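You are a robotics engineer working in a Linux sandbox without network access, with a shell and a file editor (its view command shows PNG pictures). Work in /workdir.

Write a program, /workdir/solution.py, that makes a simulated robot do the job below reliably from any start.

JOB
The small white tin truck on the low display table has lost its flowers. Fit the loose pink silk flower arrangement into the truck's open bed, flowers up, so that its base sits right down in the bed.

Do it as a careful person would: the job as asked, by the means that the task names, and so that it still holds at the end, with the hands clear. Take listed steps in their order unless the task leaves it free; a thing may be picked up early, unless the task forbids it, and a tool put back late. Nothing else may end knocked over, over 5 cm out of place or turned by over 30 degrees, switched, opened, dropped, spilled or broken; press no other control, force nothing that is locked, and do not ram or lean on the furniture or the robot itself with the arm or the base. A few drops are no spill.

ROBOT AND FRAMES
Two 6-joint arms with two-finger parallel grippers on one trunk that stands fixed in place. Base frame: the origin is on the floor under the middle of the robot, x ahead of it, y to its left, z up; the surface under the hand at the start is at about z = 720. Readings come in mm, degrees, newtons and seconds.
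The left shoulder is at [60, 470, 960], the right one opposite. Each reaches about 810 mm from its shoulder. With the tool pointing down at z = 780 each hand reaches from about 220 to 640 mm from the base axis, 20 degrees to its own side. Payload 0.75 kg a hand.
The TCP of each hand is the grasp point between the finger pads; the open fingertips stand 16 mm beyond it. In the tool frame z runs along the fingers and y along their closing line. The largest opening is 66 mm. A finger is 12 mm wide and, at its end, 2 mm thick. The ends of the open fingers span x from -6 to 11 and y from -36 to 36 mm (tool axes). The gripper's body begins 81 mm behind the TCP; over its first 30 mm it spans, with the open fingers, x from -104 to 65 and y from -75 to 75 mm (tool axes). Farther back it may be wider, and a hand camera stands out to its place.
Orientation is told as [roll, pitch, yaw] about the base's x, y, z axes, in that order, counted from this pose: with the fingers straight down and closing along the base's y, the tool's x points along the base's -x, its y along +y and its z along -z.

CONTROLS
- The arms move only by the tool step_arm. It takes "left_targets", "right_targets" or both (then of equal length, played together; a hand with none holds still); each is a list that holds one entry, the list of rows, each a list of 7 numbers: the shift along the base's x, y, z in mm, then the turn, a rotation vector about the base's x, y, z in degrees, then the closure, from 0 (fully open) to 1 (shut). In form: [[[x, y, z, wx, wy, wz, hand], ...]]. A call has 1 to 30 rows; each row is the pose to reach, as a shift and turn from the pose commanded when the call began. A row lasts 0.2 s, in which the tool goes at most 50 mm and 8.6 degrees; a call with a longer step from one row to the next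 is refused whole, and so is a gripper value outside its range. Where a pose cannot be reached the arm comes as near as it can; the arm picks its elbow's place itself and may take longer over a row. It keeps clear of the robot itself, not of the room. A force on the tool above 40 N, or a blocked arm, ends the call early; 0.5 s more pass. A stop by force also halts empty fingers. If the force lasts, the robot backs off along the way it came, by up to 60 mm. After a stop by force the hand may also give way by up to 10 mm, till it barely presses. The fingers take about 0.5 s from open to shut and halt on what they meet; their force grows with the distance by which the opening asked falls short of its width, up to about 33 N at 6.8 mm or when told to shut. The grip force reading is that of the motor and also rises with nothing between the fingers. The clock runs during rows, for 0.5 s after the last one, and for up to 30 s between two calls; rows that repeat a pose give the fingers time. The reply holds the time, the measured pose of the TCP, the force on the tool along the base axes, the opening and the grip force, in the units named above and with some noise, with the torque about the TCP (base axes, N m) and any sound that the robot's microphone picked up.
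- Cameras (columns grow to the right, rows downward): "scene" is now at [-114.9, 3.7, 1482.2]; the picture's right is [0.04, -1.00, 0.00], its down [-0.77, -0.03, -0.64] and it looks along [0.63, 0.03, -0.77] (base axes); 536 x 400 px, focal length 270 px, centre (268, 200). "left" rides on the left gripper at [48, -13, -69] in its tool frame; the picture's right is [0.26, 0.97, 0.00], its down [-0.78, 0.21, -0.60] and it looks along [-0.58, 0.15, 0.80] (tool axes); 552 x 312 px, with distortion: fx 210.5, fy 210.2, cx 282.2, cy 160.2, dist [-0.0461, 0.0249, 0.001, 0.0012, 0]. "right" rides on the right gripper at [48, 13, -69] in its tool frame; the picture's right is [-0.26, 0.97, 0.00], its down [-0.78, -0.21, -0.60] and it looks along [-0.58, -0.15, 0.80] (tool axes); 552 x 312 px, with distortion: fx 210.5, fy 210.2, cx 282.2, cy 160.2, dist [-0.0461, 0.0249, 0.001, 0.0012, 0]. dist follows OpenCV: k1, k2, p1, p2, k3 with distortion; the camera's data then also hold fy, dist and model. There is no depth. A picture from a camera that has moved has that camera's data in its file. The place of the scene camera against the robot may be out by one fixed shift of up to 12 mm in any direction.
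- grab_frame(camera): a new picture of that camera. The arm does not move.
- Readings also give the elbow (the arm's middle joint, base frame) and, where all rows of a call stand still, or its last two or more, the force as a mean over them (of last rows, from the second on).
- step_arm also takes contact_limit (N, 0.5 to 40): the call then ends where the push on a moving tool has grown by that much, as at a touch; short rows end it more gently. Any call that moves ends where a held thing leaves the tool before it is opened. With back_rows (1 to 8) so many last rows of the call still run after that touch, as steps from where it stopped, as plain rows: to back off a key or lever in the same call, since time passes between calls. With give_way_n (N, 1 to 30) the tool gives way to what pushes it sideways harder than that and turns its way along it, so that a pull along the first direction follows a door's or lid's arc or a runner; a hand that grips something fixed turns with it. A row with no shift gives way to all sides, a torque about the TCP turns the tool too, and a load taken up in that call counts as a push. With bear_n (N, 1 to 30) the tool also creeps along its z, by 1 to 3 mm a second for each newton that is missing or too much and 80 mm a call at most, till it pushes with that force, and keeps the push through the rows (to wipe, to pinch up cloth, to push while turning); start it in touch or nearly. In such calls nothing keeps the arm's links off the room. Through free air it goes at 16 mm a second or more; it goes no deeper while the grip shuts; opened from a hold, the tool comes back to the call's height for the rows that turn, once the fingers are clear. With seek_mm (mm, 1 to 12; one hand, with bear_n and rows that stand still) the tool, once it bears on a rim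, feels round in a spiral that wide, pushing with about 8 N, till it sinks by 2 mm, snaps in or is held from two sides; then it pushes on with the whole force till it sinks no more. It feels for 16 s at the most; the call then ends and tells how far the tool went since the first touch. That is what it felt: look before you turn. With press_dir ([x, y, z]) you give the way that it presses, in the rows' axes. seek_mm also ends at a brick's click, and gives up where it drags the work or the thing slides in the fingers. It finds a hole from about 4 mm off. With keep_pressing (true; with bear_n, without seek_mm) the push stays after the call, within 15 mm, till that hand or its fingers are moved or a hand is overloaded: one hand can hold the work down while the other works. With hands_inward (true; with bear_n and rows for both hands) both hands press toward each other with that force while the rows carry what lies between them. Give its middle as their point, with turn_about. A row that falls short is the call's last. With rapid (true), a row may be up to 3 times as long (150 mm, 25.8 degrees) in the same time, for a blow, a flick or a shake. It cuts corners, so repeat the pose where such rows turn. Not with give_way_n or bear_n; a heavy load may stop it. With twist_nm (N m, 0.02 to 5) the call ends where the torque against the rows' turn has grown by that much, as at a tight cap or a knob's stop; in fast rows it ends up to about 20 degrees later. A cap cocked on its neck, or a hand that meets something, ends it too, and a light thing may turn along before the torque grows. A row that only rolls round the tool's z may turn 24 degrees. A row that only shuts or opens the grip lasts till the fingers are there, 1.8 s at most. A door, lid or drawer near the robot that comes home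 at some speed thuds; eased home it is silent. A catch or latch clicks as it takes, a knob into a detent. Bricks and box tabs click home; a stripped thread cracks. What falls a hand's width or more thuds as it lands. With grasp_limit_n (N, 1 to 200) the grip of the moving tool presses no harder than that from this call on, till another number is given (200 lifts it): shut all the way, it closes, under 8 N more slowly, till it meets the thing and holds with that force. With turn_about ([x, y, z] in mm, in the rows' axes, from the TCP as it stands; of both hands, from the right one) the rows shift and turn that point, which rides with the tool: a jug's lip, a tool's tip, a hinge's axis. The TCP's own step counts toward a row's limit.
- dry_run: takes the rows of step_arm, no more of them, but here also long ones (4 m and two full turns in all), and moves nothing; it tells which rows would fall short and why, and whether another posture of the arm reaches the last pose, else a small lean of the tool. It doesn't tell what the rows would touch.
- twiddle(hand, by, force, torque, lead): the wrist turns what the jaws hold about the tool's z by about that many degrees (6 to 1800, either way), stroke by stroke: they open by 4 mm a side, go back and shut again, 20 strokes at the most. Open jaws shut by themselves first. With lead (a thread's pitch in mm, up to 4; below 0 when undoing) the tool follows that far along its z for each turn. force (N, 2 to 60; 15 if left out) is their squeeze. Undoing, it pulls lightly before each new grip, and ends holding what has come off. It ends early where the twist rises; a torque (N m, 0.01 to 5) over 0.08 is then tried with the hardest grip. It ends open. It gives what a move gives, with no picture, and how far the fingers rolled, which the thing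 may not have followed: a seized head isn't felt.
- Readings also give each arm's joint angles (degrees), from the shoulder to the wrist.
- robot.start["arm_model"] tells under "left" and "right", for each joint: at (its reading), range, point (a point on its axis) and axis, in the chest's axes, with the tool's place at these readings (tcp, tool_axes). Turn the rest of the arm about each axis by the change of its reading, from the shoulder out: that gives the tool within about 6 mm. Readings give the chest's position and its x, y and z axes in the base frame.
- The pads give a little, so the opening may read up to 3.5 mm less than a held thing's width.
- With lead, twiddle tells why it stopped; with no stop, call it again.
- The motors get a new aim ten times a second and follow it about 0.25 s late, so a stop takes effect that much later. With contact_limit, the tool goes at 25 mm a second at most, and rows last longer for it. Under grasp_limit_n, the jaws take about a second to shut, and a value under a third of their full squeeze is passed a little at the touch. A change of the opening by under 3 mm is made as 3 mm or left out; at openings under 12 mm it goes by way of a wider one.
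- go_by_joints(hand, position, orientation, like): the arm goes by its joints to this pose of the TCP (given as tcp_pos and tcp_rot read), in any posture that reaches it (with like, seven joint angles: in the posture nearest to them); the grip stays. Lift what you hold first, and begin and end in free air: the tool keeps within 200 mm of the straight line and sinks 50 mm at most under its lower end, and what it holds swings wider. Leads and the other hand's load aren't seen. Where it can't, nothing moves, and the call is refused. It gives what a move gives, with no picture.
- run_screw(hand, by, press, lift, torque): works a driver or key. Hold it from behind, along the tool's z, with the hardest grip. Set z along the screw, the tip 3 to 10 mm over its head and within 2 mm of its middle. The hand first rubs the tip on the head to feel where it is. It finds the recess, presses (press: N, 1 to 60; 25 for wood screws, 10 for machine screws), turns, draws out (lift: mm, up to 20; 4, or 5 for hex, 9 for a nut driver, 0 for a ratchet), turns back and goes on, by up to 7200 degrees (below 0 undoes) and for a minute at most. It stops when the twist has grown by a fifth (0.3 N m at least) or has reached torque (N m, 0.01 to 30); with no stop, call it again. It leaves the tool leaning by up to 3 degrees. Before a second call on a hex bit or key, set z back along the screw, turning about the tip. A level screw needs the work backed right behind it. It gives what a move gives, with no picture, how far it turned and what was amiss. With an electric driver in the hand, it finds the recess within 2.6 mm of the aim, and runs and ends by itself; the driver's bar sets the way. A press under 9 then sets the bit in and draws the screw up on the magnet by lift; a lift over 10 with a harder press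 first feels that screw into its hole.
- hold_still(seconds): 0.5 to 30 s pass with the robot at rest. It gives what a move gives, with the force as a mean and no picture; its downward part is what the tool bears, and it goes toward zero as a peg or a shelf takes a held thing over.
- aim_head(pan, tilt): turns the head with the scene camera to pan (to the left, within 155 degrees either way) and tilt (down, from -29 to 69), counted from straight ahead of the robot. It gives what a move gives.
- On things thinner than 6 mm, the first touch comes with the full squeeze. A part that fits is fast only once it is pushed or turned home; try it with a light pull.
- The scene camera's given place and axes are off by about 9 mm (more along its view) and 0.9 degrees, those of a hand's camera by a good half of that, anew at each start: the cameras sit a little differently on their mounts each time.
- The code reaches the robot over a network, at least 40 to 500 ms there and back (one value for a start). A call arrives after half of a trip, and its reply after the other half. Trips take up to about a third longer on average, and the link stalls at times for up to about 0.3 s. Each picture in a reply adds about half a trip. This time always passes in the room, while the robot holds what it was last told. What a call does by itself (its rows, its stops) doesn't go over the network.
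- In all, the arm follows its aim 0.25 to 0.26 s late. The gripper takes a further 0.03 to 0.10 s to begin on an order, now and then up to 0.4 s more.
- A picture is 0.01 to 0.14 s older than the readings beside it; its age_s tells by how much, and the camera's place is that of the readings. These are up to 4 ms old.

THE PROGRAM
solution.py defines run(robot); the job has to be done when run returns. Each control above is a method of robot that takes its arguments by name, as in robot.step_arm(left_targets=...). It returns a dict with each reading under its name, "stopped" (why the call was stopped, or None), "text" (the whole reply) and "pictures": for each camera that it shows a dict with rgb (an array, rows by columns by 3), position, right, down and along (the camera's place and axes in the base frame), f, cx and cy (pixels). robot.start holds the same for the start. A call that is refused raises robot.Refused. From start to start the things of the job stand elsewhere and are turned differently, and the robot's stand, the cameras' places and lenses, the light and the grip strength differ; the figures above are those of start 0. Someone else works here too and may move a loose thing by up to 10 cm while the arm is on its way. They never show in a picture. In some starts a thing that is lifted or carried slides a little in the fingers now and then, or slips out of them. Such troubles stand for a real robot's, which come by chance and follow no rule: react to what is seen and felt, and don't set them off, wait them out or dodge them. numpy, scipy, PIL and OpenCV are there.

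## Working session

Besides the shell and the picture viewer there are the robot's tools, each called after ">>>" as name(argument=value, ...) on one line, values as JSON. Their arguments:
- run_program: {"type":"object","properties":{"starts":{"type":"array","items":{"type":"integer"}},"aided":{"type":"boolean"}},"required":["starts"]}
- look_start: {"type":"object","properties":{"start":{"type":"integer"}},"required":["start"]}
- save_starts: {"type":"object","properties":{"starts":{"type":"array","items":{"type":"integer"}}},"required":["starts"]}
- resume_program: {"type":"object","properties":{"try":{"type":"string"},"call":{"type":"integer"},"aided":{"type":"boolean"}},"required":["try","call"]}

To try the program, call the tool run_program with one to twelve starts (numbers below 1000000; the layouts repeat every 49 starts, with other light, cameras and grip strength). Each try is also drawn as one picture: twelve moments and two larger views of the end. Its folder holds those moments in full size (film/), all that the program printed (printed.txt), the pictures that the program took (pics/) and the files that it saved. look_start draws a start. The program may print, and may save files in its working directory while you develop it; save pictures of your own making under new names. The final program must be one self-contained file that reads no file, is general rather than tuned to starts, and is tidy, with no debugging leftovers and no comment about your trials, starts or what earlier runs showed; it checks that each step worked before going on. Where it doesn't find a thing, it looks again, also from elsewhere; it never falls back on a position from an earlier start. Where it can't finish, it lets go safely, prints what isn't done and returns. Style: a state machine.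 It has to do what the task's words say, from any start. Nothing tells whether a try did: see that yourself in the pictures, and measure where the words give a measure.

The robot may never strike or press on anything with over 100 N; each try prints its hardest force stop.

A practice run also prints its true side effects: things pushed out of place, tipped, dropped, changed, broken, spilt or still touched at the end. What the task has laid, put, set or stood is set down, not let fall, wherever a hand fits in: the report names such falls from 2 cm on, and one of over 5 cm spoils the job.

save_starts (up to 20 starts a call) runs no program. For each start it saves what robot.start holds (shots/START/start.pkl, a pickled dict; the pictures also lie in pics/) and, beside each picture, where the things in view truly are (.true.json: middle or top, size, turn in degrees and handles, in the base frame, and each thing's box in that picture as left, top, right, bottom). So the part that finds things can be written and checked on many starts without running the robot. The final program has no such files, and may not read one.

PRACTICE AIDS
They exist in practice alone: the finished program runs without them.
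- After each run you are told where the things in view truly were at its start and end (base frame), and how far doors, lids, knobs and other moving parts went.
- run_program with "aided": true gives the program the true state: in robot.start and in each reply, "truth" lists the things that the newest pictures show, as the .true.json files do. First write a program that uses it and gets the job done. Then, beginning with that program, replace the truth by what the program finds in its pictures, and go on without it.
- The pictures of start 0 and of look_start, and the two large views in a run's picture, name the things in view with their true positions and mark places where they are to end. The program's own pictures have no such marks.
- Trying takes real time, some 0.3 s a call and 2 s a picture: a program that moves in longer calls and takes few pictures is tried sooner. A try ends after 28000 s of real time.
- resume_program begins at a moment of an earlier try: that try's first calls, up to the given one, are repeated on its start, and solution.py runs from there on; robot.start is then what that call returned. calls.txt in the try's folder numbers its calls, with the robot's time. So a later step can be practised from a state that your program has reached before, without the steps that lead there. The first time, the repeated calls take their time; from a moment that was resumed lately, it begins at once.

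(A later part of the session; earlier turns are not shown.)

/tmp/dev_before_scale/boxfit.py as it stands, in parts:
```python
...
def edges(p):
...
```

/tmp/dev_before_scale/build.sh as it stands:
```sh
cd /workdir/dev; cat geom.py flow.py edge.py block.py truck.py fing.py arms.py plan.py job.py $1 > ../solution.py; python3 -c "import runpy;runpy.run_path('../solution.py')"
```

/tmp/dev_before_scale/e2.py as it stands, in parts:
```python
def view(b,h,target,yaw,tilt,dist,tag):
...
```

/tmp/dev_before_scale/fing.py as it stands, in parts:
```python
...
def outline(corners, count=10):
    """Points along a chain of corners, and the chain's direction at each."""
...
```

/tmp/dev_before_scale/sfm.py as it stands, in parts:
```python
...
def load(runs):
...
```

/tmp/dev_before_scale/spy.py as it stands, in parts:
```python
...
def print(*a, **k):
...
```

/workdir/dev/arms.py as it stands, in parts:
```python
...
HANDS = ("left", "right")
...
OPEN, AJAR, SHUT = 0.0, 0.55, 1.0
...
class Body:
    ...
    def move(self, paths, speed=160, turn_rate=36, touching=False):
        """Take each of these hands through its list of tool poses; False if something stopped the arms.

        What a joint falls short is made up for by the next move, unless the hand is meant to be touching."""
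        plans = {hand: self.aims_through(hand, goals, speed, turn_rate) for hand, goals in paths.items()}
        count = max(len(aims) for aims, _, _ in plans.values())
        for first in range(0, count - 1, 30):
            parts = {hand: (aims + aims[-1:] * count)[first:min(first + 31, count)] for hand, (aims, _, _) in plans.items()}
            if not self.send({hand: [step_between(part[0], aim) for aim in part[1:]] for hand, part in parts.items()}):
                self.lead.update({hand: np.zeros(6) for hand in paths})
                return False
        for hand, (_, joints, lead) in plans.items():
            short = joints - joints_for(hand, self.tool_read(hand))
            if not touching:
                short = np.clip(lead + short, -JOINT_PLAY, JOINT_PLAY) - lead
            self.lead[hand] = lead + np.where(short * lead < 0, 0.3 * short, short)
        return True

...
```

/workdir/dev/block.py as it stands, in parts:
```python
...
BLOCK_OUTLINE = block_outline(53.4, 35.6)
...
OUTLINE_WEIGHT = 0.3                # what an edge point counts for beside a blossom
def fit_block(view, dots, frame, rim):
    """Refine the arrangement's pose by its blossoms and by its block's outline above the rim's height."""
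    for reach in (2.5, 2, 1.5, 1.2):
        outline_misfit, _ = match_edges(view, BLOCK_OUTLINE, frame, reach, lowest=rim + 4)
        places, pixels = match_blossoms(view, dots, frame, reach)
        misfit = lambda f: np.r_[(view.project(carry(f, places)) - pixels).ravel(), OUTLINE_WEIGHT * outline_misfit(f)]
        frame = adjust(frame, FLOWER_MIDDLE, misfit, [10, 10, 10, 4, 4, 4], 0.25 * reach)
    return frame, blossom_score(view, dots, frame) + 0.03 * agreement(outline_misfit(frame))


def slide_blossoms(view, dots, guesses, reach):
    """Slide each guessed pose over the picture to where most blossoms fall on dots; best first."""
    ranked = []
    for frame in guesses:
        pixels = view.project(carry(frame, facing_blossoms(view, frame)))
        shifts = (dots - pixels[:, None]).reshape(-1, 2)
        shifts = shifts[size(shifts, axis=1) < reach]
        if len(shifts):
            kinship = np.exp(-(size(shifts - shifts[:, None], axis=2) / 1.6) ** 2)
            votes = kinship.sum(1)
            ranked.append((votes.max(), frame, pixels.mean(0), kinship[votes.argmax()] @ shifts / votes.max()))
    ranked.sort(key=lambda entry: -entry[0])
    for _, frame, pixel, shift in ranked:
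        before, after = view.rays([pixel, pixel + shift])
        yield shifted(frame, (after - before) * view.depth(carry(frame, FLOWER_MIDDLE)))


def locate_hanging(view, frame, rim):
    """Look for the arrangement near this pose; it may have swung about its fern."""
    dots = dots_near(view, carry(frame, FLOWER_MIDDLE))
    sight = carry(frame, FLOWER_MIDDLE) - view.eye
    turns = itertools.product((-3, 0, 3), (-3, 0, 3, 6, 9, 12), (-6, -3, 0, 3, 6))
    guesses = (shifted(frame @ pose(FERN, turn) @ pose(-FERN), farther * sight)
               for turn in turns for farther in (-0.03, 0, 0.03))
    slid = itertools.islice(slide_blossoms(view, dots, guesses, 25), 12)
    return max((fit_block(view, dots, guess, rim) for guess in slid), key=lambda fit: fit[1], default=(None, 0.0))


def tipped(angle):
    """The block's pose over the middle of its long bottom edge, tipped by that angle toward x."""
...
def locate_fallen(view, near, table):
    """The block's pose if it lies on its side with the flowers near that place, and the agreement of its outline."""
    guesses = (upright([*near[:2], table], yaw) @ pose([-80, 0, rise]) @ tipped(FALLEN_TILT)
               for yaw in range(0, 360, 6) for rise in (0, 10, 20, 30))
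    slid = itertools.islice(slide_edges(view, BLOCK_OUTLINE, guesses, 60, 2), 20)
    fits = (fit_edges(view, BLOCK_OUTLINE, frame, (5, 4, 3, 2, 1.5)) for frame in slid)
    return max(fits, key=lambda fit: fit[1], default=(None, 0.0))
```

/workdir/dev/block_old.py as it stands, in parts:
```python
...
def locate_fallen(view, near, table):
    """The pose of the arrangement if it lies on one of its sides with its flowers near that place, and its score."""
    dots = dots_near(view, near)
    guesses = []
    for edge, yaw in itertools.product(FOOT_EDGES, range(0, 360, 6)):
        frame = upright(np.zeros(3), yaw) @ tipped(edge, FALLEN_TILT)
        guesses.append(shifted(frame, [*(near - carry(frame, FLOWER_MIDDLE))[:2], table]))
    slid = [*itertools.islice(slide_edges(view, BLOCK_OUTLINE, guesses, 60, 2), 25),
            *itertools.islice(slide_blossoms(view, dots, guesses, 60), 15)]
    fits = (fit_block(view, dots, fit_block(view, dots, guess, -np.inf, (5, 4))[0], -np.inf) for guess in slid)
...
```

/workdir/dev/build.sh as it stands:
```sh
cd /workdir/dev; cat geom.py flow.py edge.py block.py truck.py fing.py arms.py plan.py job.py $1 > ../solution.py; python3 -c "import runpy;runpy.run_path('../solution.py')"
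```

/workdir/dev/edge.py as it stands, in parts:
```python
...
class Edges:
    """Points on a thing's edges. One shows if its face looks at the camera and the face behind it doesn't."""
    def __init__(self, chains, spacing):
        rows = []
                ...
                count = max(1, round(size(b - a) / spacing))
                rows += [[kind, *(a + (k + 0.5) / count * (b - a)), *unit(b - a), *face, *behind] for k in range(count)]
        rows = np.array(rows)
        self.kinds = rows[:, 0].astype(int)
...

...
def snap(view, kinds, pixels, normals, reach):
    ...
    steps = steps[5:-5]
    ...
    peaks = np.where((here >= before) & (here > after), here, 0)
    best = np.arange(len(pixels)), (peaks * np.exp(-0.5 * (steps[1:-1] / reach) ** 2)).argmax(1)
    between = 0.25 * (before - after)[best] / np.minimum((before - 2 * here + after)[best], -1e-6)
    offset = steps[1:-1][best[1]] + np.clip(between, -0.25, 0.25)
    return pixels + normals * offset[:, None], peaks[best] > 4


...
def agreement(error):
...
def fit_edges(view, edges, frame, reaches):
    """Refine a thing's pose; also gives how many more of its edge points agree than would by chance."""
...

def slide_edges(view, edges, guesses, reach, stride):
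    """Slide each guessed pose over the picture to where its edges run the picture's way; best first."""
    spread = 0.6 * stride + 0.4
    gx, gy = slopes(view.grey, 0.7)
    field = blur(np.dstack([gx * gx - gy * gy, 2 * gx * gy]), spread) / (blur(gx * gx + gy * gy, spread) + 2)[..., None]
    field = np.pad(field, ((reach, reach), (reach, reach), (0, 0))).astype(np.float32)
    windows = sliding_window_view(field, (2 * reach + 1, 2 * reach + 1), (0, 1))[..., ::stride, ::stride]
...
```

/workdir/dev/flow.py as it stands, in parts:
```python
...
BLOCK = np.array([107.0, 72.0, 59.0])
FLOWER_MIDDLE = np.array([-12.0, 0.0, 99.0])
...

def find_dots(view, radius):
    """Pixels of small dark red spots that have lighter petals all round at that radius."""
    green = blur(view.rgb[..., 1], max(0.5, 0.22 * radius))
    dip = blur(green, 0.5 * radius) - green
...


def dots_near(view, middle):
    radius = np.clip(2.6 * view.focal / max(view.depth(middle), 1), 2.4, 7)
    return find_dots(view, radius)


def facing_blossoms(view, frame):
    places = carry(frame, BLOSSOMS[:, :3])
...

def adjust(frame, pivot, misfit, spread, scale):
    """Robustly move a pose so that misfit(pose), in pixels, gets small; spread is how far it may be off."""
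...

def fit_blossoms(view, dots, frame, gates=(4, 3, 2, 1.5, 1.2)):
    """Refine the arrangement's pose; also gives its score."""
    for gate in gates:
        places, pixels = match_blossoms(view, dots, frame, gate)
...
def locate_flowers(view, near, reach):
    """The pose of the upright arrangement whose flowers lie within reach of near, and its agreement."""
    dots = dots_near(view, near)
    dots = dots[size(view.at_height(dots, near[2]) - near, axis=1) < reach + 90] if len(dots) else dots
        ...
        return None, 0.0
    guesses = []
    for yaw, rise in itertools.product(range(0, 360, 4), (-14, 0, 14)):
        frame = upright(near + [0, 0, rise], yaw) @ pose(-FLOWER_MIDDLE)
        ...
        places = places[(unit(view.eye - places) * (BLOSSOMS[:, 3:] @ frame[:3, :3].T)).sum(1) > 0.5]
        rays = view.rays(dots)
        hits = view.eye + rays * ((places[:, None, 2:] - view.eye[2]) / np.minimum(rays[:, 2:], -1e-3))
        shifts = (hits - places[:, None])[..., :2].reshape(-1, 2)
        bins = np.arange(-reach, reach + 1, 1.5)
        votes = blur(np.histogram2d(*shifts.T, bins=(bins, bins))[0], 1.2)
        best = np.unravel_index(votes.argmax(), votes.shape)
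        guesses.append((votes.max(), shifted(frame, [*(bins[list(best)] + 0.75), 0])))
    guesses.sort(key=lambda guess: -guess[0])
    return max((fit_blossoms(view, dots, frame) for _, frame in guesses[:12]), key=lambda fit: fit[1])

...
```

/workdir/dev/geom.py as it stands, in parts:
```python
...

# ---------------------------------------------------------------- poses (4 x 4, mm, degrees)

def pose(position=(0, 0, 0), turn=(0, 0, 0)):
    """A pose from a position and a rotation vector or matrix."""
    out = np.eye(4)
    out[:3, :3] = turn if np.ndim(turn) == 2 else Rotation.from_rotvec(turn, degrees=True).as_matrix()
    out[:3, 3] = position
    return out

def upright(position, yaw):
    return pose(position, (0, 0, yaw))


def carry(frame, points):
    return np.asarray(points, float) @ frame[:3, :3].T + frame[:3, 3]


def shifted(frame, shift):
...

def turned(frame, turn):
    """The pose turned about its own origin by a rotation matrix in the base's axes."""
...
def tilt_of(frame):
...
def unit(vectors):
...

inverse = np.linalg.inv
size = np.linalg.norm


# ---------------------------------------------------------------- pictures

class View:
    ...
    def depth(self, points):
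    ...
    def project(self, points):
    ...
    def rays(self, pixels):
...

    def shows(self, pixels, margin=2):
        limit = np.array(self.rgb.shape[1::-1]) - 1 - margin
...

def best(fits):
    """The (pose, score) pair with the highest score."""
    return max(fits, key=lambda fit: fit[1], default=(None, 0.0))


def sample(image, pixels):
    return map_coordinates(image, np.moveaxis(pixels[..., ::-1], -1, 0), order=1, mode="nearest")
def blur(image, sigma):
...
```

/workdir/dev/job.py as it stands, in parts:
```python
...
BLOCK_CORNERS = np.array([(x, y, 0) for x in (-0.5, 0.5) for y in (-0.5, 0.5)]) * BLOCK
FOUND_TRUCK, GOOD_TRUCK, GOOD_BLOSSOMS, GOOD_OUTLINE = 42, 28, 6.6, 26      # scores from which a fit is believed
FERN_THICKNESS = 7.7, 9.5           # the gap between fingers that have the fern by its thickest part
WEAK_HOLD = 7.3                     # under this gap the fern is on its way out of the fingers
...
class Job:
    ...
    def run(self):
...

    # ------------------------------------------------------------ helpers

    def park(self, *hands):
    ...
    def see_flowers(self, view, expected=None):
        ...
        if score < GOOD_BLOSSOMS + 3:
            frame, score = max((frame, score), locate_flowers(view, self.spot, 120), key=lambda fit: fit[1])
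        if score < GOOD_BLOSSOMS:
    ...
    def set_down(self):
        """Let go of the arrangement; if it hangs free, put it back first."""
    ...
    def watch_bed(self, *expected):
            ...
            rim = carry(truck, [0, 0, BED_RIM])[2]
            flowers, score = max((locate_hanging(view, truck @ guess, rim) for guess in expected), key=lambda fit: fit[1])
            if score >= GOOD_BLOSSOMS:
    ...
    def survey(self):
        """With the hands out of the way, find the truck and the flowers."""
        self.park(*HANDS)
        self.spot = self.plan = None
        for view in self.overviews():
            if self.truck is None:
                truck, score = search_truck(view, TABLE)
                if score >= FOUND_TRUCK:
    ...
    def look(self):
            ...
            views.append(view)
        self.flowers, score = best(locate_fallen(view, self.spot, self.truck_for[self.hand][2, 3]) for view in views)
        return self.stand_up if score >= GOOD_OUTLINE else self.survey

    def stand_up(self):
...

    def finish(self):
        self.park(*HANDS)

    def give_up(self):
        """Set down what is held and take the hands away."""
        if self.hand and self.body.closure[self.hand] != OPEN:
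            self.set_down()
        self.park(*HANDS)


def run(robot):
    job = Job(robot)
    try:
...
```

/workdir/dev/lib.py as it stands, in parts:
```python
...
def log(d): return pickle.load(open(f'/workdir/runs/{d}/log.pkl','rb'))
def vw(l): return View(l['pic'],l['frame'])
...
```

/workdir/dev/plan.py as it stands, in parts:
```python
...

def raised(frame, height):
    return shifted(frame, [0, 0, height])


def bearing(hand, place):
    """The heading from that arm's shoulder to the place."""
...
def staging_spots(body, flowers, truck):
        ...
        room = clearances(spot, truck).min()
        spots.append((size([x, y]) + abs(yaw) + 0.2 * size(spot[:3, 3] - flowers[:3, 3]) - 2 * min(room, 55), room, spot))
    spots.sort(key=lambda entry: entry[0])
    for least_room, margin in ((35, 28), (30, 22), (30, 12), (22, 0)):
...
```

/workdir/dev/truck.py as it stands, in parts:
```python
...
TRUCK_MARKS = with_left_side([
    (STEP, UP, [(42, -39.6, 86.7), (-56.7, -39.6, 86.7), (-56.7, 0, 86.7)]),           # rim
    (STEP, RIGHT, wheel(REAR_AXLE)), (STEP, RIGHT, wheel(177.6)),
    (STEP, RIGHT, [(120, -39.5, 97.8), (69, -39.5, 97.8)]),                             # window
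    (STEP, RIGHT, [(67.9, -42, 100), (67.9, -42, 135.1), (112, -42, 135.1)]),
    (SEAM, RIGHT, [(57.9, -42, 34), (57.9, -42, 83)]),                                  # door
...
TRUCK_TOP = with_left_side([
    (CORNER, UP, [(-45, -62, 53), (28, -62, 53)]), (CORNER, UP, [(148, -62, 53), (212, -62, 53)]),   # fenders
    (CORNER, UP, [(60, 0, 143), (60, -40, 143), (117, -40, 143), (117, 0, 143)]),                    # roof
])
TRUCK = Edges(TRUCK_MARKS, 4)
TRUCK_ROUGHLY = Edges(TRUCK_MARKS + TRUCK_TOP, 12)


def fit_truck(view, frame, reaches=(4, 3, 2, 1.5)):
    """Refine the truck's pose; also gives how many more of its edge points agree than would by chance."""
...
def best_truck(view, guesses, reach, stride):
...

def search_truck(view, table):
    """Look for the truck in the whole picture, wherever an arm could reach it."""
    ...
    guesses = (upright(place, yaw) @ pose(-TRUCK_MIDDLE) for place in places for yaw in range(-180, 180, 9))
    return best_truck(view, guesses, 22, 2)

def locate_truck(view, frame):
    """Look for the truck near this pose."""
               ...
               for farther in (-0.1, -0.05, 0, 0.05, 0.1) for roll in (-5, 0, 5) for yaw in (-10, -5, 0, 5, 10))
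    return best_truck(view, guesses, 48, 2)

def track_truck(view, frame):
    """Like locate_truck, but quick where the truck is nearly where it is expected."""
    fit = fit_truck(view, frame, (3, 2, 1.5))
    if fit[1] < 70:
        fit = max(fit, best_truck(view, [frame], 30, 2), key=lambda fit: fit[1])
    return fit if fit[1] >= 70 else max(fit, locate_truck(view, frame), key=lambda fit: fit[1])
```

```bash
cd /workdir/dev; mkdir -p v2; cp geom.py flow.py edge.py block.py truck.py fing.py arms.py plan.py job.py v2/; python3 - <<'E'
def edit(f,*pairs):
    s=open(f).read()
    for a,b in pairs:
        assert s.count(a)==1,(f,a,s.count(a))
        s=s.replace(a,b)
    open(f,'w').write(s)
g=open('geom.py').read()
g='''"""Fit the silk flower arrangement into the tin truck's bed.

The hand cameras locate the truck by its edges and the arrangement by the dark centres of its blossoms. The
arrangement is held by its upright fern. If the left hand can't take it into the bed from where it stands, it is
first moved along the table. Its block is a press fit between the wheel arches: guided by the right hand's camera,
the left hand tips it in between them, levels and lowers it, and then presses it home.
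"""
'''+g
open('geom.py','w').write(g)
edit('geom.py',('''def turned(frame''','''def raised(frame, height):
    return shifted(frame, [0, 0, height])


def turned(frame'''),
('''inverse = np.linalg.inv
size = np.linalg.norm


''',''),
('''# ---------------------------------------------------------------- poses (4 x 4, mm, degrees)

''','''# ---------------------------------------------------------------- poses (4 x 4, mm, degrees)

inverse = np.linalg.inv
size = np.linalg.norm


'''),
('''def upright(position, yaw):
''','''def upright(position, yaw):
'''),
('''def carry(frame, points):
''','''def carry(frame, points):
    """Points given in this frame, as the frame's parent has them."""
'''),
('''def best(fits):
    """The (pose, score) pair with the highest score."""
    return max(fits, key=lambda fit: fit[1], default=(None, 0.0))


''',''),
('''    def shows(self, pixels, margin=2):''','''    def slid(self, frame, point, pixel, shift):
        """The pose moved across the picture by that many pixels, at the depth of this point of it."""
        before, after = self.rays([pixel, pixel + shift])
        return shifted(frame, (after - before) * self.depth(carry(frame, point)))

    def shows(self, pixels, margin=2):'''))
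f=open('flow.py').read()
adj=f[f.index('def adjust('):f.index('def fit_blossoms(')]
f=f.replace(adj,''); open('flow.py','w').write(f)
open('geom.py','a').write('''

'''+adj+'''def best(fits):
    """The (pose, score) pair with the highest score."""
    return max(fits, key=lambda fit: fit[1], default=(None, 0.0))
''')
edit('flow.py',('''def find_dots(view, radius):
    """Pixels of small dark red spots that have lighter petals all round at that radius."""
''','''def find_dots(view, near):
    """Pixels of small dark red spots with lighter petals all round, as large as they would be near that place."""
    radius = np.clip(2.6 * view.focal / max(view.depth(near), 1), 2.4, 7)
'''),('''def dots_near(view, middle):
    radius = np.clip(2.6 * view.focal / max(view.depth(middle), 1), 2.4, 7)
    return find_dots(view, radius)


''',''),('dots = dots_near(view, near)','dots = find_dots(view, near)'),
('def fit_blossoms(view, dots, frame, gates=(4, 3, 2, 1.5, 1.2)):','def fit_blossoms(view, dots, frame):'),('for gate in gates:','for gate in (4, 3, 2, 1.5, 1.2):'),
('''lie within reach of near, and its agreement."""''','''lie within reach of that place, and its score."""'''),
('''    guesses = []
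    for yaw, rise''','''    rays, bins, guesses = view.rays(dots), np.arange(-reach, reach + 1, 1.5), []
    for yaw, rise'''),('        rays = view.rays(dots)\n',''),('        bins = np.arange(-reach, reach + 1, 1.5)\n',''),
('best = np.unravel_index(votes.argmax(), votes.shape)','peak = np.unravel_index(votes.argmax(), votes.shape)'),('bins[list(best)]','bins[list(peak)]'),
('return max((fit_blossoms(view, dots, frame) for _, frame in guesses[:12]), key=lambda fit: fit[1])','return best(fit_blossoms(view, dots, frame) for _, frame in guesses[:12])'))
edit('edge.py',('''                rows += [[kind, *(a + (k + 0.5) / count * (b - a)), *unit(b - a), *face, *behind] for k in range(count)]
''','''                shares = (np.arange(count) + 0.5) / count
                rows += [[kind, *(a + share * (b - a)), *unit(b - a), *face, *behind] for share in shares]
'''),
('''    best = np.arange(len(pixels)), (peaks''','''    top = np.arange(len(pixels)), (peaks'''),
('(before - after)[best] / np.minimum((before - 2 * here + after)[best], -1e-6)','(before - after)[top] / np.minimum((before - 2 * here + after)[top], -1e-6)'),
('steps[1:-1][best[1]]','steps[1:-1][top[1]]'),('peaks[best] > 4','peaks[top] > 4'),
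('''def slide_edges(view, edges, guesses, reach, stride):
    """Slide each guessed pose over the picture to where its edges run the picture's way; best first."""
    spread = 0.6 * stride + 0.4
''','''def slide_edges(view, edges, guesses, reach):
    """Slide each guessed pose over the picture to where its edges run the picture's way; best first."""
    stride, spread = 2, 1.6
'''),
('''    field = blur(np.dstack([gx * gx - gy * gy, 2 * gx * gy]), spread) / (blur(gx * gx + gy * gy, spread) + 2)[..., None]
''','''    strength = blur(gx * gx + gy * gy, spread) + 2
    field = blur(np.dstack([gx * gx - gy * gy, 2 * gx * gy]), spread) / strength[..., None]
'''),
('''    for _, frame, pixel, shift in ranked:
        before, after = view.rays([pixel, pixel + shift])
        yield shifted(frame, (after - before) * view.depth(carry(frame, edges.points.mean(0))))
''','''    return (view.slid(frame, edges.points.mean(0), pixel, shift) for _, frame, pixel, shift in ranked)
'''))
edit('block.py',('''    for _, frame, pixel, shift in ranked:
        before, after = view.rays([pixel, pixel + shift])
        yield shifted(frame, (after - before) * view.depth(carry(frame, FLOWER_MIDDLE)))
''','''    return (view.slid(frame, FLOWER_MIDDLE, pixel, shift) for _, frame, pixel, shift in ranked)
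'''),('dots = dots_near(','dots = find_dots('),
('''        misfit = lambda f: np.r_[(view.project(carry(f, places)) - pixels).ravel(), OUTLINE_WEIGHT * outline_misfit(f)]
''','''        misfit = lambda f: np.r_[(view.project(carry(f, places)) - pixels).ravel(), OUTLINE_WEIGHT * outline_misfit(f)]
'''),
('return max((fit_block(view, dots, guess, rim) for guess in slid), key=lambda fit: fit[1], default=(None, 0.0))','return best(fit_block(view, dots, guess, rim) for guess in slid)'),
('guesses, 60, 2), 20)','guesses, 60), 20)'),
('''    fits = (fit_edges(view, BLOCK_OUTLINE, frame, (5, 4, 3, 2, 1.5)) for frame in slid)
    return max(fits, key=lambda fit: fit[1], default=(None, 0.0))
''','''    return best(fit_edges(view, BLOCK_OUTLINE, frame, (5, 4, 3, 2, 1.5)) for frame in slid)
'''),('and the agreement of its outline."""','and its score."""'))
t=open('truck.py').read()
old=t[t.index('def fit_truck('):t.index('def search_truck(')]
edit('truck.py',(old,'''def best_truck(view, guesses, reach):
    slid = itertools.islice(slide_edges(view, TRUCK_ROUGHLY, guesses, reach), 10)
    frame, _ = best(fit_edges(view, TRUCK, guess, (4, 3, 2, 1.5)) for guess in slid)
    return (None, 0.0) if frame is None else fit_edges(view, TRUCK, frame, (2, 1.5))


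'''),('guesses, 22, 2)','guesses, 22)'),('guesses, 48, 2)','guesses, 48)'),
('''    fit = fit_truck(view, frame, (3, 2, 1.5))
    if fit[1] < 70:
        fit = max(fit, best_truck(view, [frame], 30, 2), key=lambda fit: fit[1])
    return fit if fit[1] >= 70 else max(fit, locate_truck(view, frame), key=lambda fit: fit[1])
''','''    fit = fit_edges(view, TRUCK, frame, (3, 2, 1.5))
    if fit[1] < CLEAR_TRUCK:
        fit = best([fit, best_truck(view, [frame], 30)])
    return fit if fit[1] >= CLEAR_TRUCK else best([fit, locate_truck(view, frame)])
'''),('''TRUCK_ROUGHLY = Edges(TRUCK_MARKS + TRUCK_TOP, 12)
''','''TRUCK_ROUGHLY = Edges(TRUCK_MARKS + TRUCK_TOP, 12)
CLEAR_TRUCK = 70                    # a score that makes a wider search needless
'''))
edit('arms.py',('''            parts = {hand: (aims + aims[-1:] * count)[first:min(first + 31, count)] for hand, (aims, _, _) in plans.items()}
''','''            rows = slice(first, min(first + 31, count))
            parts = {hand: (aims + aims[-1:] * count)[rows] for hand, (aims, _, _) in plans.items()}
'''))
edit('plan.py',('''def raised(frame, height):
    return shifted(frame, [0, 0, height])


''',''),
('''        spots.append((size([x, y]) + abs(yaw) + 0.2 * size(spot[:3, 3] - flowers[:3, 3]) - 2 * min(room, 55), room, spot))
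''','''        cost = size([x, y]) + abs(yaw) + 0.2 * size(spot[:3, 3] - flowers[:3, 3]) - 2 * min(room, 55)
        spots.append((cost, room, spot))
'''))
j=open('job.py').read()
gu=j[j.index('    def give_up(self):'):j.index('\ndef run(robot)')]
edit('job.py',(gu,''),('''    # ------------------------------------------------------------ helpers
''','''    def give_up(self):
        """Set down what is held and take the hands away."""
        if self.plan and self.body.closure[self.hand] != OPEN:
            self.set_down()
        self.park(*HANDS)

    # ------------------------------------------------------------ helpers
'''),
('FOUND_TRUCK, GOOD_TRUCK, GOOD_BLOSSOMS, GOOD_OUTLINE = 42, 28, 6.6, 26      # scores from which a fit is believed\n','''# Scores from which a fit is believed.
FOUND_TRUCK, GOOD_TRUCK, GOOD_BLOSSOMS, GOOD_OUTLINE = 42, 28, 6.6, 26
'''),
('max((frame, score), locate_flowers(view, self.spot, 120), key=lambda fit: fit[1])','best([(frame, score), locate_flowers(view, self.spot, 120)])'),
('max((locate_hanging(view, truck @ guess, rim) for guess in expected), key=lambda fit: fit[1])','best(locate_hanging(view, truck @ guess, rim) for guess in expected)'),
('''        self.flowers, score = best(locate_fallen(view, self.spot, self.truck_for[self.hand][2, 3]) for view in views)
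        return self.stand_up if score >= GOOD_OUTLINE else self.survey
''','''        fallen, score = best(locate_fallen(view, self.spot, self.truck_for[self.hand][2, 3]) for view in views)
        if score < GOOD_OUTLINE:
            return self.survey
        self.flowers, self.plan = fallen, None
        return self.stand_up
'''),
('''    def finish(self):
''','''    def finish(self):
        """Take the hands clear."""
'''))
j=open('job.py').read().replace('self.park(*HANDS)\n\n\n\ndef run','self.park(*HANDS)\n\n\ndef run'); open('job.py','w').write(j)
E
sh build.sh; awk 'length>120{print FILENAME": "FNR": "length}' ../solution.py; wc -l ../solution.py; tail -22 ../solution.py; python3 -m pyflakes ../solution.py 2>&1 | head; sed -i 's/dots_near(/find_dots(/g' lib.py
```

```text
1383 ../solution.py
        body.move({PLACER: [raised(body.tool(PLACER), 60)]}, speed=60)
        return self.inspect

    def recover(self):
        """Get the hand off the arrangement and look for it anew."""
        if self.body.closure[self.hand] == OPEN:
            return self.survey
        self.set_down()
        return self.survey if self.watched is None else self.inspect

    def finish(self):
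        """Take the hands clear."""
        self.park(*HANDS)


def run(robot):
    job = Job(robot)
    try:
        job.run()
    except (Stuck, robot.Refused) as reason:
        print("Not done: the flowers don't sit in the truck's bed, because", reason)
        job.give_up()
python3.13: No module named pyflakes
```

```bash
cd /workdir/dev; python3 - <<'E'
import ast,re
src=open('../solution.py').read(); t=ast.parse(src)
names=set()
for n in ast.walk(t):
    if isinstance(n,(ast.FunctionDef,ast.ClassDef)): names.add(n.name)
    if isinstance(n,ast.Name) and isinstance(n.ctx,ast.Store): names.add(n.id)
    if isinstance(n,ast.Attribute) and isinstance(n.ctx,ast.Store): names.add(n.attr)
    if isinstance(n,ast.alias): names.add(n.name.split('.')[0])
print([n for n in names if len(re.findall(r'\b'+n+r'\b',src))<2])
for f in ast.walk(t):
    if isinstance(f,ast.FunctionDef):
        used={n.id for n in ast.walk(f) if isinstance(n,ast.Name) and isinstance(n.ctx,ast.Load)}
        st={n.id for n in ast.walk(f) if isinstance(n,ast.Name) and isinstance(n.ctx,ast.Store)}|{a.arg for a in f.args.args}
        if st-used-{'_','self'}: print(f.name,st-used-{'_','self'})
E
python3 - <<'E'
import runpy,pickle,numpy as np
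new=runpy.run_path('/workdir/solution.py'); old=runpy.run_path('/workdir/runs/044_start120/solution.py')
for d in ('044_start120','044_start121','044_start126'):
    L=pickle.load(open(f'/workdir/runs/{d}/log.pkl','rb')); out=[]
    for l in L[:14]:
        r=[]
        for G in (old,new):
            v=G['View'](l['pic'],l['frame']); j=l['job']
            if l['tag']=='survey': x=G['search_truck'](v,720)
            elif l['tag']=='sight_truck': x=G['locate_truck'](v,j['truck'])
            elif l['tag'] in('look','approach'): x=G['locate_flowers'](v,j['spot'],120)
            elif 'seen' in l:
                T,s=G['track_truck'](v,j['truck_for']['right']); x=G['locate_hanging'](v,T@l['seen'],T[2,3]+87)
            r.append(x)
        out.append('%s %.1f/%.1f d%.2f'%(l['tag'][:3],r[0][1],r[1][1],np.abs(r[0][0]-r[1][0]).max()))
    print(d,'; '.join(out))
E
sh build.sh spy.py; python3 mock.py 0 10 1 | tail -3
```

```text
['least_squares']
F13.5 F12.9 F16.3 F16.9 F9.7 T112 H11.9 T115 H12.3 T108 H15.1 044_start120 sur 66.6/66.6 d0.00; sig 107.2/107.2 d0.00; sig 109.8/109.8 d0.00; loo 13.5/13.5 d0.00; app 12.9/12.9 d0.00; sur 69.2/69.2 d0.00; sig 100.9/100.9 d0.00; sig 112.3/112.3 d0.00; loo 16.3/16.3 d0.00; loo 16.9/16.9 d0.00; app 9.7/9.7 d0.00; ali 11.9/11.9 d0.00; ali 12.3/12.3 d0.00; ent 15.1/15.1 d0.00
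F5.9 F5.4 F13.0 F13.6 F14.7 F10.3 F9.8 F9.2 044_start121 sur 63.2/63.2 d0.00; sig 107.4/107.4 d0.00; sig 83.8/83.8 d0.00; loo 5.9/5.9 d0.00; loo 5.4/5.4 d0.00; loo 13.0/13.0 d0.00; app 13.6/13.6 d0.00; loo 14.7/14.7 d0.00; loo 10.3/10.3 d0.00; app 9.8/9.8 d0.00; sur 64.3/64.3 d0.00; sig 107.3/107.3 d0.00; sig 89.3/89.3 d0.00; loo 9.2/9.2 d0.00
F13.2 F12.1 F14.1 F13.3 F10.7 F12.3 T118 H11.6 T107 H13.0 044_start126 sur 71.7/71.7 d0.00; sig 118.4/118.4 d0.00; sig 96.7/96.7 d0.00; loo 13.2/13.2 d0.00; app 12.1/12.1 d0.00; sur 69.1/69.1 d0.00; sig 121.1/121.1 d0.00; sig 93.1/93.1 d0.00; loo 14.1/14.1 d0.00; loo 13.3/13.3 d0.00; app 10.7/10.7 d0.00; app 12.3/12.3 d0.00; ali 11.6/11.6 d0.00; ali 13.0/13.0 d0.00
{'survey': 11, 'sight_truck': 11, 'look': 30, 'choose': 30, 'approach': 32, 'grasp': 32, 'stage': 10, 'lift': 12, 'carry_over': 10, 'align': 10, 'enter': 12, 'tip_in': 12, 'lean': 11, 'wedge': 11, 'lower': 10, 'inspect': 20, 'finish': 10, 'recover': 3, 'press': 8}
```

```bash
cd /workdir/dev; sed -i '/^from scipy.optimize import least_squares/d' geom.py; cat > tfall5.py <<'E'
from lib import *
import glob
from multiprocessing import Pool
def one(d):
    out=[]
    for i,l in enumerate(log(d)[:20]):
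        if l['tag']!='look' or 'F' not in l['truth']: continue
        j=l['job']; z=j['truck_for'][j['hand']][2,3]; F,s=locate_fallen(vw(l),j['spot'],z); E=F@inverse(tipped(73)); t=l['truth']['F']
        R=inverse(j['truck_for'][j['hand']])@F; B=l['truth'].get('B')
        err=size(carry(R,[0,0,73])-carry(inverse(upright([*B['top'][:2],720],B['yaw'])),t['centre'])) if B else -1
        out.append((t['tilt']>40,round(s,1),d,i,round(E[2,3]-z),round(tilt_of(F)),round(F[2,0],2),round(err)))
    return out
if __name__=='__main__':
    with Pool(2) as P: r=sum(P.map(one,[d.split('/')[-1] for d in glob.glob('/workdir/runs/04[2347]_*')],1),[])
    up=sorted([x for x in r if not x[0]],key=lambda x:-x[1]); print(len(up)); [print(*x[1:]) for x in up[:14]]
    print('fallen'); [print(*x[1:],end=' | ') for x in sorted([x for x in r if x[0]],key=lambda x:-x[1])]
E
time python3 tfall5.py
```

```text
136
28.4 043_start110 3 31 84 -0.16 79
28.2 042_start20 3 36 85 -0.19 72
26.7 043_start113 7 66 83 -0.03 95
26.0 042_start1 7 40 82 -0.04 85
25.6 044_start120 3 50 75 -0.11 69
25.5 042_start1 8 47 83 0.17 105
25.1 044_start129 3 36 84 -0.16 47
24.7 044_start123 8 28 79 -0.03 102
24.3 043_start109 5 68 80 0.17 98
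23.9 042_start56 3 -12 78 -0.15 53
23.0 042_start7 3 -7 80 -0.14 53
22.9 043_start113 3 22 80 -0.12 62
22.8 044_start126 8 46 72 -0.06 92
22.2 047_start139 19 27 81 -0.14 70
fallen
36.2 047_start139 15 7 70 -0.0 8 | 36.1 047_start139 10 6 70 -0.0 8 | 36.1 044_start124 12 16 74 0.13 8 | 36.1 044_start124 13 16 74 0.12 8 | 36.1 044_start124 18 15 73 0.13 8 | 36.1 044_start124 19 15 74 0.12 7 | 35.9 044_start124 11 16 73 0.12 9 | 35.8 047_start137 8 2 66 0.02 4 | 35.0 047_start133 15 4 64 -0.04 7 | 34.4 047_start136 8 -3 63 -0.05 3 | 33.0 047_start133 11 5 66 0.02 7 | 32.6 044_start124 17 15 76 0.14 6 | 31.9 047_start134 8 4 64 0.01 6 | 30.0 047_start135 8 7 70 -0.02 5 | 29.0 047_start135 15 -14 73 -0.08 24 | 27.9 047_start135 9 -11 75 -0.1 23 | 27.9 047_start135 16 6 65 0.04 7 | 27.2 047_start133 19 5 69 0.03 4 | 26.0 047_start133 9 3 68 0.04 2 | 25.4 047_start139 14 8 70 -0.02 8 | 25.2 047_start139 9 8 70 -0.02 7 | 23.9 047_start135 14 12 72 -0.08 8 | 22.6 047_start133 10 48 67 -0.05 89 | 19.1 047_start135 10 11 71 -0.05 7 | 
real	1m27.332s
user	2m48.384s
sys	0m2.863s
```

```bash
cd /workdir/dev; python3 - <<'E'
b=open('block.py').read()
b=b.replace('''    return best(fit_edges(view, BLOCK_OUTLINE, frame, (5, 4, 3, 2, 1.5)) for frame in slid)
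''','''    fits = (fit_edges(view, BLOCK_OUTLINE, frame, (5, 4, 3, 2, 1.5)) for frame in slid)
    return best((frame, score) for frame, score in fits if -8 < carry(frame, [0, -BLOCK[1] / 2, 0])[2] - table < 22)
''')
open('block.py','w').write(b)
j=open('job.py').read().replace('42, 28, 6.6, 26','42, 28, 6.6, 25'); open('job.py','w').write(j)
s=open('tfall5.py').read().replace("j['spot'],z); E=","j['spot'],z)\n        if F is None: continue\n        E=");open('tfall5.py','w').write(s)
E
python3 tfall5.py | cut -c1-900 | (head -5; tail -1); sh build.sh spy.py; python3 mock.py 0 4 1 | tail -1
```

```text
124
23.2 042_start56 3 -6 80 -0.13 49
23.0 042_start7 3 -7 80 -0.14 53
22.9 043_start113 3 22 80 -0.12 62
22.0 047_start139 3 -7 80 -0.14 54
{'survey': 5, 'sight_truck': 5, 'look': 12, 'choose': 12, 'approach': 13, 'grasp': 13, 'stage': 4, 'lift': 5, 'carry_over': 4, 'align': 4, 'enter': 5, 'tip_in': 5, 'lean': 4, 'wedge': 4, 'lower': 4, 'inspect': 7, 'finish': 4, 'recover': 2, 'press': 2}
```

>>> run_program(starts=[131,133,134,135,136,137,138,139,140,141,145,146], aided=true)

```text
start 131: the program ran to its end; ended at 176 s after 68 calls; force stops 0; side effects: none; picture: runs/057_start131/film.png
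truly, at the start (base frame, mm): small silk flower arrangement middle [301.0, -156.0, 793.0], turned 154.0 degrees; third top-shelf truck bed top [467.0, 50.0, 751.0], turned 0.0 degrees; third top-shelf truck rear wheels middle [458.0, 50.0, 747.0], turned to 0.0 degrees (shut 0.0, open 360.0); small tin truck middle [555.0, 50.0, 804.0], turned 0.0 degrees; boxwood sprig middle [747.0, -227.0, 740.0], turned 0.0 degrees
truly, at the end (base frame, mm): small silk flower arrangement middle [485.0, 56.0, 825.0], turned -2.0 degrees; third top-shelf truck bed top [481.0, 57.0, 751.0], turned -2.0 degrees; navy ceramic pumpkin middle [578.0, 468.0, 814.0], turned -93.0 degrees
truly, parts that move: third top-shelf truck rear wheels turns from 0 (shut) to 360 (open) degrees: 0 at the start, -2.2 to 30 on the way, 30 at the end; third top-shelf truck front wheels turns from 0 (shut) to 360 (open) degrees: 0 at the start, 0 to 35.2 on the way, 35.2 at the end
look3 choose3 finish1

start 133: the program ran to its end; ended at 128 s after 59 calls; force stops 0; side effects: none; picture: runs/057_start133/film.png
truly, at the start (base frame, mm): small silk flower arrangement middle [358.0, -241.0, 793.0], turned 45.0 degrees; third top-shelf truck bed top [417.0, 0.0, 751.0], turned 0.0 degrees; third top-shelf truck rear wheels middle [408.0, 0.0, 747.0], turned to 0.0 degrees (shut 0.0, open 360.0); small tin truck middle [505.0, 0.0, 804.0], turned 0.0 degrees; boxwood sprig middle [697.0, -277.0, 740.0], turned 0.0 degrees; third top-shelf truck front wheels middle [595.0, 0.0, 747.0], turned to 0.0 degrees (shut 0.0, open 360.0)
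truly, at the end (base frame, mm): small silk flower arrangement middle [422.0, 2.0, 825.0], turned 0.0 degrees; navy ceramic pumpkin middle [528.0, 418.0, 814.0], turned -93.0 degrees; candle lid middle [734.0, 280.0, 1059.0], turned -92.0 degrees; candle lid middle [742.0, 380.0, 1059.0], turned -88.0 degrees; jar candle middle [734.0, 280.0, 1004.0], turned -92.0 degrees
truly, parts that move: third top-shelf truck rear wheels turns from 0 (shut) to 360 (open) degrees: 0 at the start, -2.6 to 10.2 on the way, 8 at the end; third top-shelf truck front wheels turns from 0 (shut) to 360 (open) degrees: 0 at the start, 0 to 13.7 on the way, 12.3 at the end
look3 choose3 finish1

start 134: the program ran to its end; ended at 143 s after 64 calls; force stops 0; side effects: none; picture: runs/057_start134/film.png
truly, at the start (base frame, mm): small silk flower arrangement middle [420.0, -207.0, 793.0], turned 97.0 degrees; third top-shelf truck bed top [467.0, 50.0, 751.0], turned 0.0 degrees; third top-shelf truck rear wheels middle [458.0, 50.0, 747.0], turned to 0.0 degrees (shut 0.0, open 360.0); small tin truck middle [555.0, 50.0, 804.0], turned 0.0 degrees; boxwood sprig middle [747.0, -227.0, 740.0], turned 0.0 degrees
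truly, at the end (base frame, mm): small silk flower arrangement middle [474.0, 48.0, 825.0], turned 1.0 degrees; navy ceramic pumpkin middle [578.0, 468.0, 814.0], turned -93.0 degrees
truly, parts that move: third top-shelf truck rear wheels turns from 0 (shut) to 360 (open) degrees: 0 at the start, -5.1 to 13.8 on the way, 12.4 at the end; third top-shelf truck front wheels turns from 0 (shut) to 360 (open) degrees: 0 at the start, -2 to 17 on the way, 15.7 at the end
look3 choose4 approach3 finish1

start 135: the program ran to its end; ended at 142 s after 63 calls; force stops 0; side effects: none; picture: runs/057_start135/film.png
truly, at the start (base frame, mm): small silk flower arrangement middle [379.0, -178.0, 793.0], turned 158.0 degrees; third top-shelf truck bed top [467.0, 50.0, 751.0], turned 0.0 degrees; third top-shelf truck rear wheels middle [458.0, 50.0, 747.0], turned to 0.0 degrees (shut 0.0, open 360.0); small tin truck middle [555.0, 50.0, 804.0], turned 0.0 degrees
truly, at the end (base frame, mm): small silk flower arrangement middle [478.0, 58.0, 825.0], turned -3.0 degrees; navy ceramic pumpkin middle [578.0, 468.0, 814.0], turned -93.0 degrees
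truly, parts that move: third top-shelf truck rear wheels turns from 0 (shut) to 360 (open) degrees: 0 at the start, -2.2 to 16.7 on the way, 16.7 at the end; third top-shelf truck front wheels turns from 0 (shut) to 360 (open) degrees: 0 at the start, 0 to 22.3 on the way, 22.3 at the end
look3 choose3 finish1

start 136: the program ran to its end; ended at 169 s after 86 calls; force stops 0; side effects: none; picture: runs/057_start136/film.png
truly, at the start (base frame, mm): small silk flower arrangement middle [418.0, -205.0, 793.0], turned 26.0 degrees; third top-shelf truck bed top [467.0, 50.0, 751.0], turned 0.0 degrees; third top-shelf truck rear wheels middle [458.0, 50.0, 747.0], turned to 0.0 degrees (shut 0.0, open 360.0); small tin truck middle [555.0, 50.0, 804.0], turned 0.0 degrees
truly, at the end (base frame, mm): small silk flower arrangement middle [483.0, 49.0, 825.0], turned 1.0 degrees; third top-shelf truck bed top [480.0, 49.0, 751.0], turned 1.0 degrees; navy ceramic pumpkin middle [578.0, 468.0, 814.0], turned -93.0 degrees
truly, parts that move: third top-shelf truck rear wheels turns from 0 (shut) to 360 (open) degrees: 0 at the start, -0.4 to 33 on the way, 28.1 at the end; third top-shelf truck front wheels turns from 0 (shut) to 360 (open) degrees: 0 at the start, 0 to 36.9 on the way, 31.9 at the end
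look3 choose3 inspect4 press3 finish1

start 137: the program ran to its end; ended at 142 s after 67 calls; force stops 0; side effects: none; picture: runs/057_start137/film.png
truly, at the start (base frame, mm): small silk flower arrangement middle [450.0, -178.0, 793.0], turned -78.0 degrees; third top-shelf truck bed top [467.0, 50.0, 751.0], turned 0.0 degrees; third top-shelf truck rear wheels middle [458.0, 50.0, 747.0], turned to 0.0 degrees (shut 0.0, open 360.0); small tin truck middle [555.0, 50.0, 804.0], turned 0.0 degrees
truly, at the end (base frame, mm): small silk flower arrangement middle [476.0, 55.0, 825.0], turned -1.0 degrees; third top-shelf truck bed top [475.0, 55.0, 751.0], turned -1.0 degrees; navy ceramic pumpkin middle [578.0, 468.0, 814.0], turned -93.0 degrees
truly, parts that move: third top-shelf truck rear wheels turns from 0 (shut) to 360 (open) degrees: 0 at the start, -2.5 to 16.4 on the way, 16.4 at the end; third top-shelf truck front wheels turns from 0 (shut) to 360 (open) degrees: 0 at the start, -0.8 to 19.8 on the way, 19.8 at the end
look3 choose3 enter2 finish1

start 138: the program ran to its end; ended at 161 s after 71 calls; force stops 0; side effects: none; picture: runs/057_start138/film.png
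truly, at the start (base frame, mm): small silk flower arrangement middle [386.0, -145.0, 793.0], turned 137.0 degrees; third top-shelf truck bed top [517.0, 50.0, 751.0], turned 0.0 degrees; third top-shelf truck rear wheels middle [508.0, 50.0, 747.0], turned to 0.0 degrees (shut 0.0, open 360.0); small tin truck middle [605.0, 50.0, 804.0], turned 0.0 degrees
truly, at the end (base frame, mm): small silk flower arrangement middle [527.0, 59.0, 825.0], turned -3.0 degrees; navy ceramic pumpkin middle [628.0, 468.0, 814.0], turned -93.0 degrees
truly, parts that move: third top-shelf truck rear wheels turns from 0 (shut) to 360 (open) degrees: 0 at the start, -4.6 to 27.9 on the way, 17.7 at the end; third top-shelf truck front wheels turns from 0 (shut) to 360 (open) degrees: 0 at the start, -2 to 31.1 on the way, 20.9 at the end
look3 choose3 finish1

start 139: the program ran to its end; ended at 137 s after 66 calls; force stops 0; side effects: none; picture: runs/057_start139/film.png
truly, at the start (base frame, mm): small silk flower arrangement middle [372.0, -212.0, 793.0], turned 157.0 degrees; third top-shelf truck bed top [467.0, 50.0, 751.0], turned 0.0 degrees; third top-shelf truck rear wheels middle [458.0, 50.0, 747.0], turned to 0.0 degrees (shut 0.0, open 360.0); small tin truck middle [555.0, 50.0, 804.0], turned 0.0 degrees
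truly, at the end (base frame, mm): small silk flower arrangement middle [476.0, 59.0, 825.0], turned -3.0 degrees; navy ceramic pumpkin middle [578.0, 468.0, 814.0], turned -93.0 degrees
truly, parts that move: third top-shelf truck rear wheels turns from 0 (shut) to 360 (open) degrees: 0 at the start, -2.2 to 15.9 on the way, 15.2 at the end; third top-shelf truck front wheels turns from 0 (shut) to 360 (open) degrees: 0 at the start, 0 to 19.4 on the way, 18.8 at the end
look3 choose3 finish1

start 140: the program ran to its end; ended at 151 s after 70 calls; force stops 0; side effects: none; picture: runs/057_start140/film.png
truly, at the start (base frame, mm): small silk flower arrangement middle [459.0, -148.0, 793.0], turned -145.0 degrees; third top-shelf truck bed top [467.0, 50.0, 751.0], turned 0.0 degrees; third top-shelf truck rear wheels middle [458.0, 50.0, 747.0], turned to 0.0 degrees (shut 0.0, open 360.0); small tin truck middle [555.0, 50.0, 804.0], turned 0.0 degrees
truly, at the end (base frame, mm): small silk flower arrangement middle [477.0, 54.0, 825.0], turned -1.0 degrees; navy ceramic pumpkin middle [578.0, 468.0, 814.0], turned -93.0 degrees
truly, parts that move: third top-shelf truck rear wheels turns from 0 (shut) to 360 (open) degrees: 0 at the start, -6.2 to 3.7 on the way, 3.3 at the end; third top-shelf truck front wheels turns from 0 (shut) to 360 (open) degrees: 0 at the start, -4.7 to 16.1 on the way, 16.1 at the end
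look4 choose4 approach3 grasp3 stage2 enter2 finish1

start 141: the program ran to its end; ended at 142 s after 63 calls; force stops 0; side effects: none; picture: runs/057_start141/film.png
truly, at the start (base frame, mm): small silk flower arrangement middle [501.0, -187.0, 793.0], turned 109.0 degrees; third top-shelf truck bed top [517.0, 50.0, 751.0], turned 0.0 degrees; third top-shelf truck rear wheels middle [508.0, 50.0, 747.0], turned to 0.0 degrees (shut 0.0, open 360.0); small tin truck middle [605.0, 50.0, 804.0], turned 0.0 degrees; third top-shelf truck front wheels middle [695.0, 50.0, 747.0], turned to 0.0 degrees (shut 0.0, open 360.0)
truly, at the end (base frame, mm): small silk flower arrangement middle [525.0, 52.0, 825.0], turned -1.0 degrees; navy ceramic pumpkin middle [628.0, 468.0, 814.0], turned -93.0 degrees
truly, parts that move: third top-shelf truck rear wheels turns from 0 (shut) to 360 (open) degrees: 0 at the start, -5 to 7.8 on the way, 7.5 at the end; third top-shelf truck front wheels turns from 0 (shut) to 360 (open) degrees: 0 at the start, -2.8 to 10.6 on the way, 10.5 at the end
look3 choose3 finish1

start 145: the program ran to its end; ended at 708 s after 230 calls; force stops 0; side effects: posy is still touched; picture: runs/057_start145/film.png
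truly, at the start (base frame, mm): small silk flower arrangement middle [287.0, 120.0, 793.0], turned 51.0 degrees; third top-shelf truck bed top [260.0, 401.0, 751.0], turned 45.0 degrees; small tin truck middle [322.0, 463.0, 804.0], turned 45.0 degrees; jar candle middle [286.0, 823.0, 1004.0], turned -47.0 degrees; candle lid middle [272.0, 823.0, 849.0], turned -79.0 degrees; boxwood sprig middle [653.0, 403.0, 740.0], turned 45.0 degrees; jar candle middle [272.0, 823.0, 794.0], turned -79.0 degrees
truly, at the end (base frame, mm): small silk flower arrangement middle [266.0, 204.0, 807.0], turned 18.0 degrees; third top-shelf truck bed top [260.0, 401.0, 751.0], turned 45.0 degrees; small tin truck middle [322.0, 463.0, 804.0], turned 45.0 degrees
truly, parts that move: third top-shelf truck rear wheels turns from 0 (shut) to 360 (open) degrees: 0 at the start, 0 to 0 on the way, 0 at the end; third top-shelf truck front wheels turns from 0 (shut) to 360 (open) degrees: 0 at the start, 0 to 0 on the way, 0 at the end
Not done: the flowers don't sit in the truck's bed, because the step 'survey' keeps failing
survey15 sight_truck14 look14 choose3 approach4 grasp4 lift2 recover3

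start 146: the program ran to its end; ended at 209 s after 115 calls; force stops 1, the hardest at 40 N; side effects: none; picture: runs/057_start146/film.png
truly, at the start (base frame, mm): small silk flower arrangement middle [488.0, -148.0, 793.0], turned 58.0 degrees; third top-shelf truck bed top [517.0, 50.0, 751.0], turned 0.0 degrees; small tin truck middle [605.0, 50.0, 804.0], turned 0.0 degrees
truly, at the end (base frame, mm): small silk flower arrangement middle [527.0, 55.0, 825.0], turned -2.0 degrees; navy ceramic pumpkin middle [628.0, 468.0, 814.0], turned -93.0 degrees
truly, parts that move: third top-shelf truck rear wheels turns from 0 (shut) to 360 (open) degrees: 0 at the start, 0 to 19.2 on the way, 19.2 at the end; third top-shelf truck front wheels turns from 0 (shut) to 360 (open) degrees: 0 at the start, 0 to 22.9 on the way, 22.9 at the end
survey3 sight_truck3 look5 choose4 approach4 grasp4 lift2 carry_over2 recover1 finish1
```

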